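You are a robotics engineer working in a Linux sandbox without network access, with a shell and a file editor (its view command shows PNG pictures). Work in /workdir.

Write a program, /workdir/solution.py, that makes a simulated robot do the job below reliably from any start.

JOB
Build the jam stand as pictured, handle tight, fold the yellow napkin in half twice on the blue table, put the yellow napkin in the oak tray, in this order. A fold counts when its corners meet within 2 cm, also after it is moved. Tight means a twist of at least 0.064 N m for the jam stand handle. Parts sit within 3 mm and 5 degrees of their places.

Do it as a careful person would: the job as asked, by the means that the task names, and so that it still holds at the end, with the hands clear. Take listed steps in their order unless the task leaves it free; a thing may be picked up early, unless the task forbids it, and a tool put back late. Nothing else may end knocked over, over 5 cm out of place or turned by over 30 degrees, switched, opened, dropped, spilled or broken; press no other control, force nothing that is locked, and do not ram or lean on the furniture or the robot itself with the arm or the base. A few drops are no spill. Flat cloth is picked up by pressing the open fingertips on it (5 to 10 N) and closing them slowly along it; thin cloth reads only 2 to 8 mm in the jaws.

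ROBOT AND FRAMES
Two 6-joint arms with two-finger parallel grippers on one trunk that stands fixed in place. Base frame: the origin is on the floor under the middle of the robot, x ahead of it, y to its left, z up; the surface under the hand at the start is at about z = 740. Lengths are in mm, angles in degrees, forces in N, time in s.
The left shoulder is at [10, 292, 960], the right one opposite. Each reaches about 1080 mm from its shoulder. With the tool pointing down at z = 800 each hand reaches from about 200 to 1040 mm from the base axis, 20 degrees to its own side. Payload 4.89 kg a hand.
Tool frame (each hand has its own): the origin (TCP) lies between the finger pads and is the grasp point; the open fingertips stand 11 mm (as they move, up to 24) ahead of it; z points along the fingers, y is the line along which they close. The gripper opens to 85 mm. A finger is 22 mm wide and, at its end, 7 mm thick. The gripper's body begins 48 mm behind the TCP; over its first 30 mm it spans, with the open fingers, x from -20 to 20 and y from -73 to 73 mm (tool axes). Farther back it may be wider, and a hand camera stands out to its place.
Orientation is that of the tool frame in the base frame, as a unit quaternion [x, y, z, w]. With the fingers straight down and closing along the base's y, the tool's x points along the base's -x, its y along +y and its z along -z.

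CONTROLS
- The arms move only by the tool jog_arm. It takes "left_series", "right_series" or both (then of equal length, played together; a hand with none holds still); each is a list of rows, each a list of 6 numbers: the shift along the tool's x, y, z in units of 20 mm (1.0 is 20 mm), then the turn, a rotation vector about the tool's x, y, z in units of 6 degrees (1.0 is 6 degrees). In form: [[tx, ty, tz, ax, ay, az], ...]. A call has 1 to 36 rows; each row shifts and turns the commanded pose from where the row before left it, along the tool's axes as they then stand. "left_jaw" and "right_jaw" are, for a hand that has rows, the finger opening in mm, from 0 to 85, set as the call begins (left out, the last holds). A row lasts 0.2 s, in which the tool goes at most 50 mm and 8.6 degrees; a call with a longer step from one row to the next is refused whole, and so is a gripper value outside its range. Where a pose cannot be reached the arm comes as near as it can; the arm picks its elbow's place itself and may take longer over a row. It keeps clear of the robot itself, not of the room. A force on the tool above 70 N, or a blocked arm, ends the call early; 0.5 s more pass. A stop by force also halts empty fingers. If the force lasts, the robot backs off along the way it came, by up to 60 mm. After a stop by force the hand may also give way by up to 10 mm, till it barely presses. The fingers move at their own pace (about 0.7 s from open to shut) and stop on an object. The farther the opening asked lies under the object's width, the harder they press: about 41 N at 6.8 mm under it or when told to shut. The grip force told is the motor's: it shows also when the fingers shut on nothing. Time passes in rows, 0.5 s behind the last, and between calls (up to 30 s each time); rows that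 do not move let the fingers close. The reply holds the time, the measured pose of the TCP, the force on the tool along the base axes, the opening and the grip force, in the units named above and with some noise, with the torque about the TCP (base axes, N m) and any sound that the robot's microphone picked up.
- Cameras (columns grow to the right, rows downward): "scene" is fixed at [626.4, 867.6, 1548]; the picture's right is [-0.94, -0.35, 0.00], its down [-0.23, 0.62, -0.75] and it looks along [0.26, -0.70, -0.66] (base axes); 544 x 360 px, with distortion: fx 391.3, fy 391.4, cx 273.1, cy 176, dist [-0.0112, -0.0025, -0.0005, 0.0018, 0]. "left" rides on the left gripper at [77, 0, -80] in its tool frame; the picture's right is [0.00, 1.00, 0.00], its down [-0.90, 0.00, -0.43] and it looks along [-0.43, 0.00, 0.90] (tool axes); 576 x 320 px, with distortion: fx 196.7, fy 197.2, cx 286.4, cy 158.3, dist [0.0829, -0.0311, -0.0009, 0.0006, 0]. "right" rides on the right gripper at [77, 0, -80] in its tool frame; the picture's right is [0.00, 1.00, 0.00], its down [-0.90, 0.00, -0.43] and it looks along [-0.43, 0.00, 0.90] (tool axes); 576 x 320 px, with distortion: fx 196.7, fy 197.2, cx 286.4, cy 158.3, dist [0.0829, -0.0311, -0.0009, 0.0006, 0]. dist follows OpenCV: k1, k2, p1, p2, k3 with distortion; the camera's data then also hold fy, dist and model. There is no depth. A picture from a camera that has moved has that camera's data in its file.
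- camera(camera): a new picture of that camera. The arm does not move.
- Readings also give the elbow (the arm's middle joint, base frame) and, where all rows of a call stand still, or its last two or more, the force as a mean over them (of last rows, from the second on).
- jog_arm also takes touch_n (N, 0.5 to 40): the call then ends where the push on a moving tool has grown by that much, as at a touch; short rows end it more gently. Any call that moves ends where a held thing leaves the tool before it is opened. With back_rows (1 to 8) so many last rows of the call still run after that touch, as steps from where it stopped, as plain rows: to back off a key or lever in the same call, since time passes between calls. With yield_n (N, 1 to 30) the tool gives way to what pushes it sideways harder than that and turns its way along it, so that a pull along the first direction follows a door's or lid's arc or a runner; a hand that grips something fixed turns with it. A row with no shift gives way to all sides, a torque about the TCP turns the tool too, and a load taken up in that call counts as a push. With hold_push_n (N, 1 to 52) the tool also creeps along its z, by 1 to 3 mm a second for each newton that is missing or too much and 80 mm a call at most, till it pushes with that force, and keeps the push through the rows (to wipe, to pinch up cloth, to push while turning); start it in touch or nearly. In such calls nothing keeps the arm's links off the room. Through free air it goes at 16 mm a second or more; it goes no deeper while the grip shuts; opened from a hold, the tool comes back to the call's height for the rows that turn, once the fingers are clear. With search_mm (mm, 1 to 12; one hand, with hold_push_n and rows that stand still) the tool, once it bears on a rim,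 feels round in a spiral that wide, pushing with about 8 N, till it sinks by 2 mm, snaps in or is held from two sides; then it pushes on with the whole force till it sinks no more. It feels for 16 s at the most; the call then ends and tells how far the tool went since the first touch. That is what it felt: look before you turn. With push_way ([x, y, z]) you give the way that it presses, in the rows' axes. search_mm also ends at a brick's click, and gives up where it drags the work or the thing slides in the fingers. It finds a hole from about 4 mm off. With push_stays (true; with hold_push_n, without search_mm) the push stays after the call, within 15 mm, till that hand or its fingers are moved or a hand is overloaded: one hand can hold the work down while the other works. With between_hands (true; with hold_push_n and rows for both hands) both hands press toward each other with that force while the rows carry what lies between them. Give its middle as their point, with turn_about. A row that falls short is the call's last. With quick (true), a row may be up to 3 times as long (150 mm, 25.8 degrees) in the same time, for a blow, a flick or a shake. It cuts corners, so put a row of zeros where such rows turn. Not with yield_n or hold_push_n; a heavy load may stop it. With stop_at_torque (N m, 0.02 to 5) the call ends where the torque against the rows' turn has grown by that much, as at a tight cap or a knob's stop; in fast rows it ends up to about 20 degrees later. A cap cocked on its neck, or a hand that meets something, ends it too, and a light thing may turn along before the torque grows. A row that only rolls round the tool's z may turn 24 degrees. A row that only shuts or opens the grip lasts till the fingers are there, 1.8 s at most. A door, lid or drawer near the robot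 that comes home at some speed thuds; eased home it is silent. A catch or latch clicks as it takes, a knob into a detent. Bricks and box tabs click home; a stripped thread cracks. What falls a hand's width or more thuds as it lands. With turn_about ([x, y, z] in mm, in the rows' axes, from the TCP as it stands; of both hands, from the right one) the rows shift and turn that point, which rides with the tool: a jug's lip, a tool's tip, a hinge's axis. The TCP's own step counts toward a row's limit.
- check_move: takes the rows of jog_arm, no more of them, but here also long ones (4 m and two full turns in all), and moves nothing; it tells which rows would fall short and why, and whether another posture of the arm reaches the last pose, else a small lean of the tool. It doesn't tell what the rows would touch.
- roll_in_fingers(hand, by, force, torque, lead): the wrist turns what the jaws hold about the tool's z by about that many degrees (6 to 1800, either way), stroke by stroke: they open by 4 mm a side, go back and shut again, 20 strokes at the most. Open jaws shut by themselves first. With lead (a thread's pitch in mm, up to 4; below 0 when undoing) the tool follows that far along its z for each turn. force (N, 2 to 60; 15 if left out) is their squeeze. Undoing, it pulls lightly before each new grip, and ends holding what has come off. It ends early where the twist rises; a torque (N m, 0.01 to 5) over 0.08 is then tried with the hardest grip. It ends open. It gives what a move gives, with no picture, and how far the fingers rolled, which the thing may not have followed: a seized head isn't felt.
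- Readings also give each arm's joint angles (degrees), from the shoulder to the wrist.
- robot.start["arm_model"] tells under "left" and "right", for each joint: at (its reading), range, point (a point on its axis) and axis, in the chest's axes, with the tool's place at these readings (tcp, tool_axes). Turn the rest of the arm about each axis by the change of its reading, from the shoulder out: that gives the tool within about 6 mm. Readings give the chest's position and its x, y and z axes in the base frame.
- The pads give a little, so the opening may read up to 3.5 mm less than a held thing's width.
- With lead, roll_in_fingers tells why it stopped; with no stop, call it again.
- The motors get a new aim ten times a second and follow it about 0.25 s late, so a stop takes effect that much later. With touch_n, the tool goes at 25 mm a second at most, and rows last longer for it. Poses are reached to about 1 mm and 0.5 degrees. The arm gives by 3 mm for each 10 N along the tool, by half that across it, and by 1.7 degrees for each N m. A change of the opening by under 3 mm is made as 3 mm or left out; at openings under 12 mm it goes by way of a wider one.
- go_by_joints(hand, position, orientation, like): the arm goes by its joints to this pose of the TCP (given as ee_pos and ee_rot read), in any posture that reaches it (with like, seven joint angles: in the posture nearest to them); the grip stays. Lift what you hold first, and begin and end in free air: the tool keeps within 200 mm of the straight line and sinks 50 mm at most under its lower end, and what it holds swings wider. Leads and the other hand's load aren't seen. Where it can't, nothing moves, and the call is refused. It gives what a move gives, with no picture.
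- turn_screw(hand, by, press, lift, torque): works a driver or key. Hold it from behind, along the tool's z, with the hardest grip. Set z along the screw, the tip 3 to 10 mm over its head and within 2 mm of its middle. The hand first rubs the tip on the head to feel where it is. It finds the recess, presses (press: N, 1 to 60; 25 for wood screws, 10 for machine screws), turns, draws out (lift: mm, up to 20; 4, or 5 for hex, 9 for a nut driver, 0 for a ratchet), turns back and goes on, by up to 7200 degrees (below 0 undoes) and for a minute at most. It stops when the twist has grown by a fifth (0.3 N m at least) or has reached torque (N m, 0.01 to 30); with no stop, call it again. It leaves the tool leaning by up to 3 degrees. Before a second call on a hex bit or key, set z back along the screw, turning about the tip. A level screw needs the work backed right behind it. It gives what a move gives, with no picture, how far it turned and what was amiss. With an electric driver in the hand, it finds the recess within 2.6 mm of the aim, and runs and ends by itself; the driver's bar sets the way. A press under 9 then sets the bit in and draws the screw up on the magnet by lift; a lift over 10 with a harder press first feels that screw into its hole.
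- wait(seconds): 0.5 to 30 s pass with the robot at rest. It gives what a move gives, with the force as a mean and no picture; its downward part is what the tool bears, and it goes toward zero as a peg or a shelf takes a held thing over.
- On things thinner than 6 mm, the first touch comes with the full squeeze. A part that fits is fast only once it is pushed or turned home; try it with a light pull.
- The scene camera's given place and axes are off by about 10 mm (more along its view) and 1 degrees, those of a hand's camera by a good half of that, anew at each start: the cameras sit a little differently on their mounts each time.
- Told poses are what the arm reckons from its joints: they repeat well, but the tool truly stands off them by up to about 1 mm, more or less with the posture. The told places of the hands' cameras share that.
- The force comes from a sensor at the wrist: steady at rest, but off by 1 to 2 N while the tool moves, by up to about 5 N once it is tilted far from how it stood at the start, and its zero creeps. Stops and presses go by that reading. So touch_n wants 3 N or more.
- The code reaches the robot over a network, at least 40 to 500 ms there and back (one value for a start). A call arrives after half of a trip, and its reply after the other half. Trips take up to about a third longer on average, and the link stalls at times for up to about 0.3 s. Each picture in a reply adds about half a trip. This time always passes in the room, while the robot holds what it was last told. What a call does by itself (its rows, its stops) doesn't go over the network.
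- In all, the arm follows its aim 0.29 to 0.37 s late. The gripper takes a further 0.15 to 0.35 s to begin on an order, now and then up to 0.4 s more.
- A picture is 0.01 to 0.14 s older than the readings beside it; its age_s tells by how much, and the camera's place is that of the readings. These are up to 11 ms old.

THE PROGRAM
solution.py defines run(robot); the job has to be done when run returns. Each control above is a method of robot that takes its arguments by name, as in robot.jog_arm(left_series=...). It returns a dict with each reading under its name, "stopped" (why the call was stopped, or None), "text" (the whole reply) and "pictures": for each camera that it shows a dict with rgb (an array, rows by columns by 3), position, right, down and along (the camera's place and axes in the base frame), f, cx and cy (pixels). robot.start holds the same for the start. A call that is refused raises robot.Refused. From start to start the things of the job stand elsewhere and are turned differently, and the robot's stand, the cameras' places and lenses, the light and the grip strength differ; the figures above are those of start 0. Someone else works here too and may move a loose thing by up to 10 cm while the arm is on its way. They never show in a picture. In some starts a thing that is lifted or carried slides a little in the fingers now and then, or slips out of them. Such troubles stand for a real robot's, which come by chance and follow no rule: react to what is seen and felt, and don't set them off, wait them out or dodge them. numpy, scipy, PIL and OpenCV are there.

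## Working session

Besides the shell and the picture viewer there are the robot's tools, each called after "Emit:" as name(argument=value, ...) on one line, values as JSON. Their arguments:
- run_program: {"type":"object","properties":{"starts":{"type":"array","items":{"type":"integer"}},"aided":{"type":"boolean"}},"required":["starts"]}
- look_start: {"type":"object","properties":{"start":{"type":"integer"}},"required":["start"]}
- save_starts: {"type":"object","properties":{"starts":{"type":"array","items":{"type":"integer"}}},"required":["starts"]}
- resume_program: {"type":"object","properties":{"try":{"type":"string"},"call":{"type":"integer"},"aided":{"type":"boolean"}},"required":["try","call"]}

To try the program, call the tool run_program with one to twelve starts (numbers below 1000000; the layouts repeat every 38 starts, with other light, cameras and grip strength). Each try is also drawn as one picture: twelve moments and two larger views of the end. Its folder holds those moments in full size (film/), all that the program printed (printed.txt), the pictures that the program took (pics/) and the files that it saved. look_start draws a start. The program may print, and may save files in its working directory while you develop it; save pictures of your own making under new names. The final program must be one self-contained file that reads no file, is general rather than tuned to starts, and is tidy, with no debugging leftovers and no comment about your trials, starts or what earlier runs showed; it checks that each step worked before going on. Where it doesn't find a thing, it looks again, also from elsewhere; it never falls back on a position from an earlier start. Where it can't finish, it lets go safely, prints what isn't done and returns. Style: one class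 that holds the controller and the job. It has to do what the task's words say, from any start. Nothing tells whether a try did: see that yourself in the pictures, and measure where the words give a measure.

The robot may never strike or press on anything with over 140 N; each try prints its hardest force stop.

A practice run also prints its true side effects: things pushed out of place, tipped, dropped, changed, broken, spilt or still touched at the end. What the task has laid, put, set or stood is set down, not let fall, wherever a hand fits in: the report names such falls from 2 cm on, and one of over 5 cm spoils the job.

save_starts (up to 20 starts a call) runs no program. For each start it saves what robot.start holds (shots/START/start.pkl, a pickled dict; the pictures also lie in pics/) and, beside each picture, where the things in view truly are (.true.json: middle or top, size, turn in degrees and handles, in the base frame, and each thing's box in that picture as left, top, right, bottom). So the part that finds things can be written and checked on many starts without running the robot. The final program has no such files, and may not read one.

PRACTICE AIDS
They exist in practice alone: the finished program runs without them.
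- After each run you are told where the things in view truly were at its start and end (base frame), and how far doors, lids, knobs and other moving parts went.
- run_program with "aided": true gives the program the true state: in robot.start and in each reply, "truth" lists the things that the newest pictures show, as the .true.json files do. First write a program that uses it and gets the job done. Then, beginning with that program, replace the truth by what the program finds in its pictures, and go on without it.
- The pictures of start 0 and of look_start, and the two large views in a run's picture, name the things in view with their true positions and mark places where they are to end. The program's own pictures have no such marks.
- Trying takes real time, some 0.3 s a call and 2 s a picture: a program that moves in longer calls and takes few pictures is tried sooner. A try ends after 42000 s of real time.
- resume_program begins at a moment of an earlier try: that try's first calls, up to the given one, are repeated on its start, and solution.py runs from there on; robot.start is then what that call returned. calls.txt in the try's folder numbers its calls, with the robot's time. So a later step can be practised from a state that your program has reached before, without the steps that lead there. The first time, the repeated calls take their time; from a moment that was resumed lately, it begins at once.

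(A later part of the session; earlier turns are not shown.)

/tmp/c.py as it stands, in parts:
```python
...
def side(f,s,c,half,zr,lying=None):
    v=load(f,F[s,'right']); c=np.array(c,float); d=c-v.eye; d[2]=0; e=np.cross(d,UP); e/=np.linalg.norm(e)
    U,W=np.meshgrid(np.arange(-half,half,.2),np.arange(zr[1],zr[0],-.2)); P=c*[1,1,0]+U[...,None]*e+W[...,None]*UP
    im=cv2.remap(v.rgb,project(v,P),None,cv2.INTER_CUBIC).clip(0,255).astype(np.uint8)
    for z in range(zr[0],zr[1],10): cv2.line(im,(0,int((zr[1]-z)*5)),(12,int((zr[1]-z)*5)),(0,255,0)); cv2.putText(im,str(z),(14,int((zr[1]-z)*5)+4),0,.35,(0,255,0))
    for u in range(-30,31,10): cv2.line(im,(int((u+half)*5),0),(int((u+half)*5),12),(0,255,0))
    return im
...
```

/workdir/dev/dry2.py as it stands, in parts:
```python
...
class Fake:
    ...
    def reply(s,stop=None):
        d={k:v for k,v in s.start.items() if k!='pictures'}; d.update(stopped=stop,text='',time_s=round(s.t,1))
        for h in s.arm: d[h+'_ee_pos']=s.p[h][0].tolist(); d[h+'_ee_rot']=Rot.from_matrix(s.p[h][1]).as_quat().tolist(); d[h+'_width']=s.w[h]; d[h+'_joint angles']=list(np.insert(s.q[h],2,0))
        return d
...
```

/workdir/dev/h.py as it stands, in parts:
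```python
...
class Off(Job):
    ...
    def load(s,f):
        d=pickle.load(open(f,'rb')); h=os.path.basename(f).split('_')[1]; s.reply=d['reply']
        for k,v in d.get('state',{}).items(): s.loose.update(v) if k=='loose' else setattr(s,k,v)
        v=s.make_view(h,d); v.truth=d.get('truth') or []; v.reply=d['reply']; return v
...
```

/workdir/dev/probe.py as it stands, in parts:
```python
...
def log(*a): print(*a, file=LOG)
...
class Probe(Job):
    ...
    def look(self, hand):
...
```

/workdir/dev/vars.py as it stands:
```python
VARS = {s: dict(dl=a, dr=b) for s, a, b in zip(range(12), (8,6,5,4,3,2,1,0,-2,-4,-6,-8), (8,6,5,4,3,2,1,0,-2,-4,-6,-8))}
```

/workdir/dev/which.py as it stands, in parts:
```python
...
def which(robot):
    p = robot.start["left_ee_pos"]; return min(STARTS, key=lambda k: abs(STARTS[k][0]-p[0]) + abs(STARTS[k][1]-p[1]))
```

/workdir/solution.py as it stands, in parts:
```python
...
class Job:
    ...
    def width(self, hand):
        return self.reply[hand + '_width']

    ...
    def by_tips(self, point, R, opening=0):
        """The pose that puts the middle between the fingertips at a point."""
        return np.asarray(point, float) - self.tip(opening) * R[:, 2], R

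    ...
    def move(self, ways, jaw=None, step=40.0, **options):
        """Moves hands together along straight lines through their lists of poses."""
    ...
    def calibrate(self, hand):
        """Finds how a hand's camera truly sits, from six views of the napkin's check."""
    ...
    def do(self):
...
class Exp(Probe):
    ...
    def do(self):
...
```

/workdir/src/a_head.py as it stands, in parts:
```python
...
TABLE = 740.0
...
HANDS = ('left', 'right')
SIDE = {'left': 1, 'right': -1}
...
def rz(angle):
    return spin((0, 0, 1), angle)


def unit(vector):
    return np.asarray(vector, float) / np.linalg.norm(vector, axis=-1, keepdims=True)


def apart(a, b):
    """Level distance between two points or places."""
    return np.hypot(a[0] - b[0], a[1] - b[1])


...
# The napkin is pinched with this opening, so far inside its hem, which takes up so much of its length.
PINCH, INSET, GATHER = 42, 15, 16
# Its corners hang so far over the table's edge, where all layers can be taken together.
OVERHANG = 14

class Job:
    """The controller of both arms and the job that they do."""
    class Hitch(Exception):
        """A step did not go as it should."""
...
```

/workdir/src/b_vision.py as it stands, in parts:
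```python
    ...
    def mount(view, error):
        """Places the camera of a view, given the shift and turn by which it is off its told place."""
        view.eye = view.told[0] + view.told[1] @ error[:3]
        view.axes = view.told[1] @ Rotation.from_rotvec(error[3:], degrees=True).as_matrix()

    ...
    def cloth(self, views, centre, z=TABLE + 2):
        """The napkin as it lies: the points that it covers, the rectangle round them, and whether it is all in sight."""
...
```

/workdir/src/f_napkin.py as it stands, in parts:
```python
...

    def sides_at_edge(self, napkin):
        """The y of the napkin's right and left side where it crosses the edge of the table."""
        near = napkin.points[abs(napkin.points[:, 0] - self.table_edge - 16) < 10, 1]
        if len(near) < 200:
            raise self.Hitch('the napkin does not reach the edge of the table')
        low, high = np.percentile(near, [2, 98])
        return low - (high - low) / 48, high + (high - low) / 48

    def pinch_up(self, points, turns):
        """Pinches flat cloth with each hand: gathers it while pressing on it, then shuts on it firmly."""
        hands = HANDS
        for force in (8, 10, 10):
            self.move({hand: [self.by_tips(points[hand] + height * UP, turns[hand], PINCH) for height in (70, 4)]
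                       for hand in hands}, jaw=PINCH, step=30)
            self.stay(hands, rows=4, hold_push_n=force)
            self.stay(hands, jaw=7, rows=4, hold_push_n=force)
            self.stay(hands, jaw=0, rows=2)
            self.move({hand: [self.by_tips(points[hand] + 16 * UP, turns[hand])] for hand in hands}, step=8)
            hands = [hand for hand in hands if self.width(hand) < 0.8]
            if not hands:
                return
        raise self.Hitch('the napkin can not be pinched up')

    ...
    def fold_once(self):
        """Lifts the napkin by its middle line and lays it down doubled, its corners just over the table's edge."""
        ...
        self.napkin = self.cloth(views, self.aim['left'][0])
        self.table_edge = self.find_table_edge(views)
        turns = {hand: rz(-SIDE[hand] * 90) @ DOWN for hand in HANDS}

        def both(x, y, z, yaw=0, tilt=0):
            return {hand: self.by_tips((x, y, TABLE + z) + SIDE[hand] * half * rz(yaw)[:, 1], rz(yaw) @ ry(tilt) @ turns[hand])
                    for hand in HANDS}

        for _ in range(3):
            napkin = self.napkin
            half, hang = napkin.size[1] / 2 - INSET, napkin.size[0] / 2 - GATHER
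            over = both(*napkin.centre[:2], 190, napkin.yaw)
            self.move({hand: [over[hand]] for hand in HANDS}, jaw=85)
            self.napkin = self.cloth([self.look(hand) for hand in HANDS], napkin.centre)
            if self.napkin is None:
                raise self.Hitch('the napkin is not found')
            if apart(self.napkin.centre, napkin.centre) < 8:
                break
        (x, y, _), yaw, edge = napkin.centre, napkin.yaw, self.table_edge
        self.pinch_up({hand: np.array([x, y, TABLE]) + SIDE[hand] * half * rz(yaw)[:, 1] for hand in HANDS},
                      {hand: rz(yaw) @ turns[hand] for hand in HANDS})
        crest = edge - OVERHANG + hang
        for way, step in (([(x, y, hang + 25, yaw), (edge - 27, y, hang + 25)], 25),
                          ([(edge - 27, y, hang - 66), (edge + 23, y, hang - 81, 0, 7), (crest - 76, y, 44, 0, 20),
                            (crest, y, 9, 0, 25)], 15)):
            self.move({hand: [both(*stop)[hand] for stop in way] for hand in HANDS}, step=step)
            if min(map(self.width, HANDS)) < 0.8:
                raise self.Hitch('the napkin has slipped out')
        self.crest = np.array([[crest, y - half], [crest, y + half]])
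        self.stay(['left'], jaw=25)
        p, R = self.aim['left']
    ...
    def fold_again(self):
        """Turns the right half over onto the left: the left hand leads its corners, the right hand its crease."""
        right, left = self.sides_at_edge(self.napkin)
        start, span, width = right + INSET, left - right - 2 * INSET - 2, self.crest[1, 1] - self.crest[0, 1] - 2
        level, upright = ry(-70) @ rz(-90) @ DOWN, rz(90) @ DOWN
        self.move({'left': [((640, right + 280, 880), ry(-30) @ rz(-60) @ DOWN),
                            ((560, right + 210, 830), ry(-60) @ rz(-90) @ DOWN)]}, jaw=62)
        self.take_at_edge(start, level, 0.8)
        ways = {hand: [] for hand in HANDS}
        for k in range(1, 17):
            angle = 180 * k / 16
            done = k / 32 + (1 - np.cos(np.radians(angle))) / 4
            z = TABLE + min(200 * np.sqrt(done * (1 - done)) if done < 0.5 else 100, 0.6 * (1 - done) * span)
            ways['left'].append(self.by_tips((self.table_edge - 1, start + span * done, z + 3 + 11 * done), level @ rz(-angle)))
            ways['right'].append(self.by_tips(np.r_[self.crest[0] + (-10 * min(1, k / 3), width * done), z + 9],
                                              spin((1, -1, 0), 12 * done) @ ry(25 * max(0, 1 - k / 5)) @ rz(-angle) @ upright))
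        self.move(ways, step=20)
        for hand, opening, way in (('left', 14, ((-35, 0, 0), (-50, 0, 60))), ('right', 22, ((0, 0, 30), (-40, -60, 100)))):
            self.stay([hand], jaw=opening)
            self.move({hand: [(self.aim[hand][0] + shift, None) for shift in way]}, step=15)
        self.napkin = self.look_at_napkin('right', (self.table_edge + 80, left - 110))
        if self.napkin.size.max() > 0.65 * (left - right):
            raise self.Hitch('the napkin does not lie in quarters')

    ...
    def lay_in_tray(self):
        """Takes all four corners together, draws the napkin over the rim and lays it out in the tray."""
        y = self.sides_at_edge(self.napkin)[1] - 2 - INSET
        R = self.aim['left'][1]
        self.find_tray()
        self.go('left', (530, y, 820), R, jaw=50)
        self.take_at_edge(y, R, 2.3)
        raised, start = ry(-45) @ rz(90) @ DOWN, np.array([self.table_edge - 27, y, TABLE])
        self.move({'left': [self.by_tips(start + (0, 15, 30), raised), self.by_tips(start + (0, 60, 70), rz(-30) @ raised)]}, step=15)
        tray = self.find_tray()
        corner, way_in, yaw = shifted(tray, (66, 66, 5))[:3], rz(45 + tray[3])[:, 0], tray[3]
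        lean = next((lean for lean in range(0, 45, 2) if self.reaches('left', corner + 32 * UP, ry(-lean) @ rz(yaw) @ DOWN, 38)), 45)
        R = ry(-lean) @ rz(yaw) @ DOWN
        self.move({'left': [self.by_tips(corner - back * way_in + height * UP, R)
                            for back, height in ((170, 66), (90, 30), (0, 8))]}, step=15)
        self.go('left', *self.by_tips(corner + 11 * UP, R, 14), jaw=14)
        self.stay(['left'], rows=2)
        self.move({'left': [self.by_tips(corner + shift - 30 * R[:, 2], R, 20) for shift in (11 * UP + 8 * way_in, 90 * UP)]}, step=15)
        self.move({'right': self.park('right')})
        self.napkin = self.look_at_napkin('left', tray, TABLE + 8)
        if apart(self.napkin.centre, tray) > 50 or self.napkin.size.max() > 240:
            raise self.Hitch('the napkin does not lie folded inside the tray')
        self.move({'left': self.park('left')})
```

View /workdir/view/a.png

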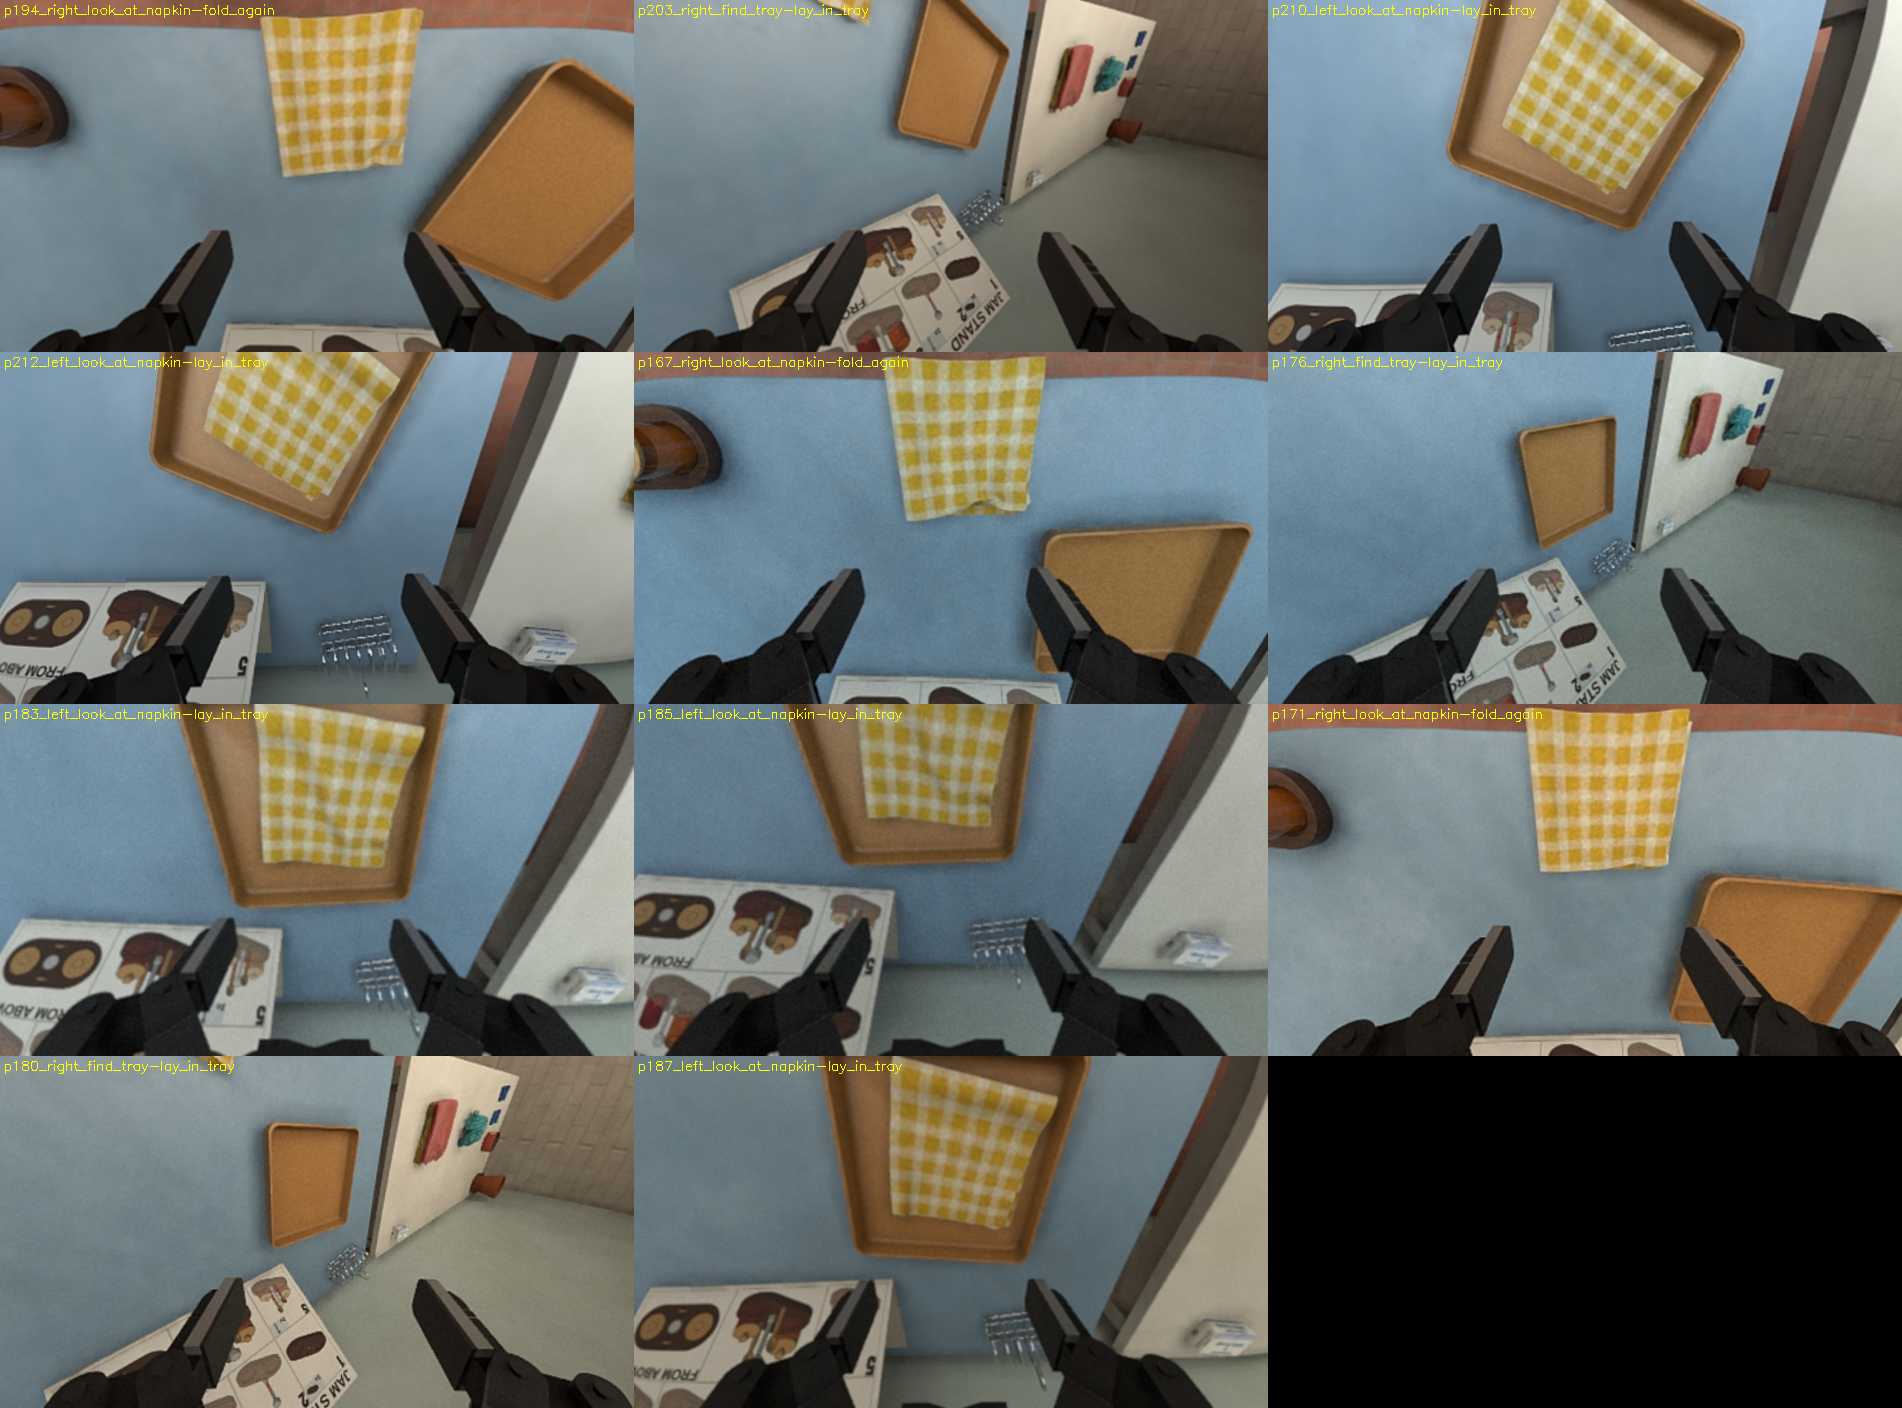

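```bash
cd /workdir/dev; cat > v13.py <<'EOF'
from h import *
mid=np.array([835.25,24.25]); ex=unit([354.5,43.5]); ey=np.array([-ex[1],ex[0]])
for s in (53,55,57,59,60,62,77,78):
    j=Off(); fs=sorted(glob.glob(f'../runs/021_start{s}/p*_fold_once.pkl')); cal=sorted(glob.glob(f'../runs/021_start{s}/p*calibrate-fold_once.pkl'))
    v2=[j.load(f) for f in fs[-2:]]; m=dict(j.mounting); edge=j.table_edge
    v1=[j.load(f) for f in cal[-6:]]
    for v in v1: j.mount(v,m['left'])
    j.table_edge=edge
    out=[]
    for vs in (v1,v2,v2[:1],v2[1:]):
        n=j.cloth(vs,mid); q=(n.points-mid)@np.c_[ex,ey]
        near=q[abs(q[:,0])<20,1]; lo,hi=np.percentile(near,[2,98]); d=(hi-lo)/48
        o=[lo-d,hi+d]
        near=q[abs(q[:,1])>130]; 
        for sg in (-1,1):
            x=near[near[:,1]*sg>0,0]; lo,hi=np.percentile(x,[2,98]); o.append((lo+hi)/2)
        out.append(np.round(o,1))
    print(s,round(edge,1),*out)
EOF
python v13.py
```

```text
53 601.0 [-171.4  170.6   -1.2   -0.8] [-173.   170.9   -0.8    0.2] [-172.5  171.6    8.     0.2] [-173.   170.2   -0.8  -20. ]
55 599.5 [-167.9  173.5   -3.3   -2.6] [-169.   172.4   -0.6   -2.4] [-167.4  174.3   -6.6   -2.2] [-174.   170.7   -0.6    2.3]
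57 603.0 [-171.3  171.7    0.1    2. ] [-172.5  171.    -1.     2.5] [-171.   172.7    3.2    2.5] [-173.5  169.3   -1.1   -3.4]
59 601.0 [-170.9  171.5   -1.9   -0.5] [-172.5  171.9    0.8    0. ] [-170.8  172.4   -8.5    0. ] [-173.7  171.     0.8  -13.8]
60 600.5 [-171.2  170.7   -2.3   -1.2] [-172.8  171.3    1.1   -0.2] [-171.3  171.9   19.9   -0.2] [-173.8  170.7    1.1  -10.8]
62 601.5 [-170.4  172.1   -1.3   -0.3] [-173.8  169.8   -0.6    1. ] [-171.9  173.3    2.     1.1] [-175.   168.2   -0.6    1.3]
77 601.0 [-170.9  171.    -1.9   -0.4] [-172.1  171.7   -0.7    0.2] [-170.4  172.5    9.2    0.2] [-173.   170.2   -0.3   18.6]
78 600.5 [-169.8  171.8   -2.4   -1.6] [-170.6  171.     1.    -0.2] [-169.   172.8   24.6   -0.2] [-173.2  169.3    1.    -1.9]
```

```bash
cd /workdir; python - <<'EOF'
import re
f='src/f_napkin.py'; s=open(f).read()
old=s[s.index("    def sides_at_edge"):s.index("    def pinch_up")]
new='''    def hems(self, napkin, point, yaw):
        """How far from a point the napkin's right and left hem are, along a line that is turned by yaw from y."""
        along, across = ((napkin.points - point[:2]) @ rz(yaw)[:2, :2]).T if napkin else np.zeros((2, 0))
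        near = across[abs(along) < 10]
        if len(near) < 200:
            raise self.Hitch('the napkin is not where it should be')
        low, high = np.percentile(near, [2, 98])
        return low - (high - low) / 48, high + (high - low) / 48

'''
s=s.replace(old,new)
old=s[s.index("        for _ in range(3):\n            napkin = self.napkin"):s.index("        crest = edge - OVERHANG + hang")]
new='''        for _ in range(3):
            napkin, half = self.napkin, self.napkin.size[1] / 2 - INSET
            self.move({hand: [both(*napkin.centre[:2], 190, napkin.yaw)[hand]] for hand in HANDS}, jaw=85)
            views = [self.look(hand) for hand in HANDS]
            self.napkin = self.cloth(views, napkin.centre)
            if self.napkin is None:
                raise self.Hitch('the napkin is not found')
            if apart(self.napkin.centre, napkin.centre) < 8:
                break
        centre, yaw, edge, hang = self.napkin.centre, self.napkin.yaw, self.table_edge, napkin.size[0] / 2 - GATHER
        left, right = (self.hems(self.cloth([view], centre), centre, yaw)[side] for view, side in zip(views, (1, 0)))
        (x, y, _), half = centre + (left + right) / 2 * rz(yaw)[:, 1], (left - right) / 2 - PINCH_INSET
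        self.pinch_up({hand: np.array([x, y, TABLE]) + SIDE[hand] * half * rz(yaw)[:, 1] for hand in HANDS},
                      {hand: rz(yaw) @ turns[hand] for hand in HANDS})
'''
s=s.replace(old,new)
s=s.replace("right, left = self.sides_at_edge(self.napkin)","right, left = self.hems(self.napkin, (self.table_edge + 16, 0), 0)")
s=s.replace("y = self.sides_at_edge(self.napkin)[1] - 2 - INSET","y = self.hems(self.napkin, (self.table_edge + 16, 0), 0)[1] - 2 - INSET")
s=s.replace("self.by_tips((self.table_edge - 1, start + span * done","self.by_tips((self.table_edge - 1 - 2 * done, start + span * done")
open(f,'w').write(s)
f='src/a_head.py'; s=open(f).read()
s=s.replace("PINCH, INSET, GATHER = 42, 15, 16","PINCH, PINCH_INSET, GATHER = 42, 10, 16").replace('''# Its corners hang so far over the table's edge, where all layers can be taken together.
OVERHANG = 14''','''# Its corners hang so far over the table's edge, where all layers can be taken together, so far from its side.
OVERHANG, INSET = 16, 15''')
open(f,'w').write(s)
EOF
cat > dev/x3.py <<'EOF'
class Exp(Probe):
    def build_stand(self):
        v = VARS[which(self.robot)]; log('VAR', v); globals().update(v)
        self.calibrate('right')
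    def pinch_up(self, points, turns):
        Job.pinch_up(self, points, turns)
        mid=np.array([835.25,24.25,0]); ex=unit([354.5,43.5,0]); ey=np.array([-ex[1],ex[0],0])
        log('GOT', [(round((points[h] - mid) @ ex, 1), round((points[h] - mid) @ ey, 1), self.width(h)) for h in HANDS], round(self.table_edge, 1))
def run(robot):
    j = Exp(robot)
    try: j.do()
    except Exception: log('FAILED', traceback.format_exc()); print(traceback.format_exc()[-300:])
    log('END', j.reply['time_s'])
EOF
cat > dev/xs3.sh <<'EOF'
for d in $(ls -d runs/$1_* | sort -t t -k3 -n); do echo "== ${d#*start} $(grep VAR $d/log.txt | cut -c5- | tr -d "' ") $(grep GOT $d/log.txt | sed 's/np.float64//g' | tr -d '()' | cut -c5-) W $(grep take_at_edge $d/log.txt | grep -v 'w 6' | sed 's/.*w //' | cut -d' ' -f1 | tr '\n' ' ') $(grep HITCH $d/log.txt)"; grep NAP $d/log.txt | grep -v 'spread 502' | uniq | cut -c15-120; done
EOF
echo "VARS = {s: dict(PINCH_INSET=a) for s, a in zip(range(12, 24), (7,10,13)*4)}" > dev/vars.py
cat src/[a-y]_*.py dev/probe.py dev/which.py dev/vars.py dev/x3.py > solution.py; python -m py_compile solution.py; cat dev/dry2.py | head -60
```

```text
"""kinematic dry run with vision replaced by a simple world"""
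import sys, os, pickle, json, glob, traceback, numpy as np
sys.path.insert(0,'/workdir/dev')
exec(open('/workdir/dev/h.py').read())
from kin import Arm
Rot=Rotation
def truth(n):
    T={}
    for f in sorted(glob.glob(f'/workdir/shots/{n}/pics/*.true.json')):
        d=json.load(open(f)); d=d if isinstance(d,list) else d['things']
        for t in d: T[t['name'],str(t.get('centre',t.get('top')))]=t
    return list(T.values())
class Fake:
    class Refused(Exception): pass
    def __init__(s,n):
        s.start=pickle.load(open(f'/workdir/shots/{n}/start.pkl','rb')); s.k=0; s.t=0; s.n=n
        s.arm={h:Arm(s.start,h) for h in HANDS}; s.q={h:s.arm[h].q0.copy() for h in s.arm}; s.w={h:85 for h in HANDS}
        s.p={h:(np.array(s.start[h+'_ee_pos'],float),Rot.from_quat(s.start[h+'_ee_rot']).as_matrix()) for h in s.arm}
    def reply(s,stop=None):
        d={k:v for k,v in s.start.items() if k!='pictures'}; d.update(stopped=stop,text='',time_s=round(s.t,1))
        for h in s.arm: d[h+'_ee_pos']=s.p[h][0].tolist(); d[h+'_ee_rot']=Rot.from_matrix(s.p[h][1]).as_quat().tolist(); d[h+'_width']=s.w[h]; d[h+'_joint angles']=list(np.insert(s.q[h],2,0))
        return d
    def roll_in_fingers(s,**a): s.t+=95; s.w['right']=36; return s.reply('the twist at the wrist rose to the torque asked for')
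    def jog_arm(s,**a):
        json.dumps(a); s.k+=1; n=max(len(a.get(h+'_series',[])) for h in s.arm); s.t+=.2*n+.8; bad={}; near=1e9
        f,names=sys._getframe(),[]
        while f: names.append(f.f_code.co_name); (f.f_code.co_name=='grip' and s.__dict__.update(gw=f.f_locals['width'])); f=f.f_back
        for h in HANDS:
            if h+'_jaw' in a:
                s.w[h]=a[h+'_jaw']
                if 'grip' in names: s.w[h]=s.gw
                elif a[h+'_jaw']==0: s.w[h]=2.6
                elif a[h+'_jaw']==25 and 'tighten_handle' in names: s.w[h]=28
        s.zmax=0
        if 'grip' in names: s.zg=s.p['right'][0][2]
        for i in range(n):
            W={}; s.zmax=max(s.zmax,s.p['right'][0][2])
            for h in s.arm:
                if h+'_series' in a:
                    r=np.array(a[h+'_series'][i]); assert np.linalg.norm(r[:3])<2.5 and np.linalg.norm(r[3:])<8.6/6
                    p,R=s.p[h]; s.p[h]=p+R@r[:3]*20,R@Rot.from_rotvec(r[3:]*6,degrees=True).as_matrix()
                    q,ok=s.arm[h].ik(*s.p[h],s.q[h]); lim=(q<s.arm[h].lim[:,0])|(q>s.arm[h].lim[:,1]); jump=np.abs(q-s.q[h]).max(); s.q[h]=q
                    if not ok or lim.any() or q[2]<6 or jump>28: bad.setdefault(h,(i,n,ok,lim.any(),s.p[h][0].round(),q.round(),round(jump)))
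                x,R,P,A=s.arm[h].fk(s.q[h]); W[h]=np.vstack([np.linspace(P[j],P[j+1],6) for j in range(2,5)]+[np.linspace(P[5],x-90*R[:,2],5)])
                low=W[h][W[h][:,0]>560][:,2].min(initial=1e9)
                if low<800: bad.setdefault(h+'low',(i,round(low)))
            near=min(near,np.linalg.norm(W['left'][:,None]-W['right'][None],axis=2).min())
        if 'grip' in names: s.zs=[]
        if 'bring' in names and os.environ.get('Z'): print('   carry',round(s.zmax-s.zg))
        if bad or near<150: print(s.n,'call',s.k,'<'.join(x for x in names[1:-3] if x not in('send','jog','move','go','persist')),bad,'near',round(near))
        return s.reply()
class Dry(Job):
    def world(s,T,shift=(0,0)):
        s.W={n:true(T,n) for n in list(s.loose)+['tray']}
        if not s.W['block']: s.W['block']=[np.mean(true(T,'spoon'),0)]
        for n in s.W:
            for p in s.W[n]: p[2]=740; p[3]=wrap(p[3],SHAPES[n].period or 360)
        for p in s.W['lying handle']:
            if np.sin(np.radians(p[3]))>0: p[3]=wrap(p[3]+180,360)
        s.W['base'][0][:2]+=shift; s.stage=0; s.folds=0
```

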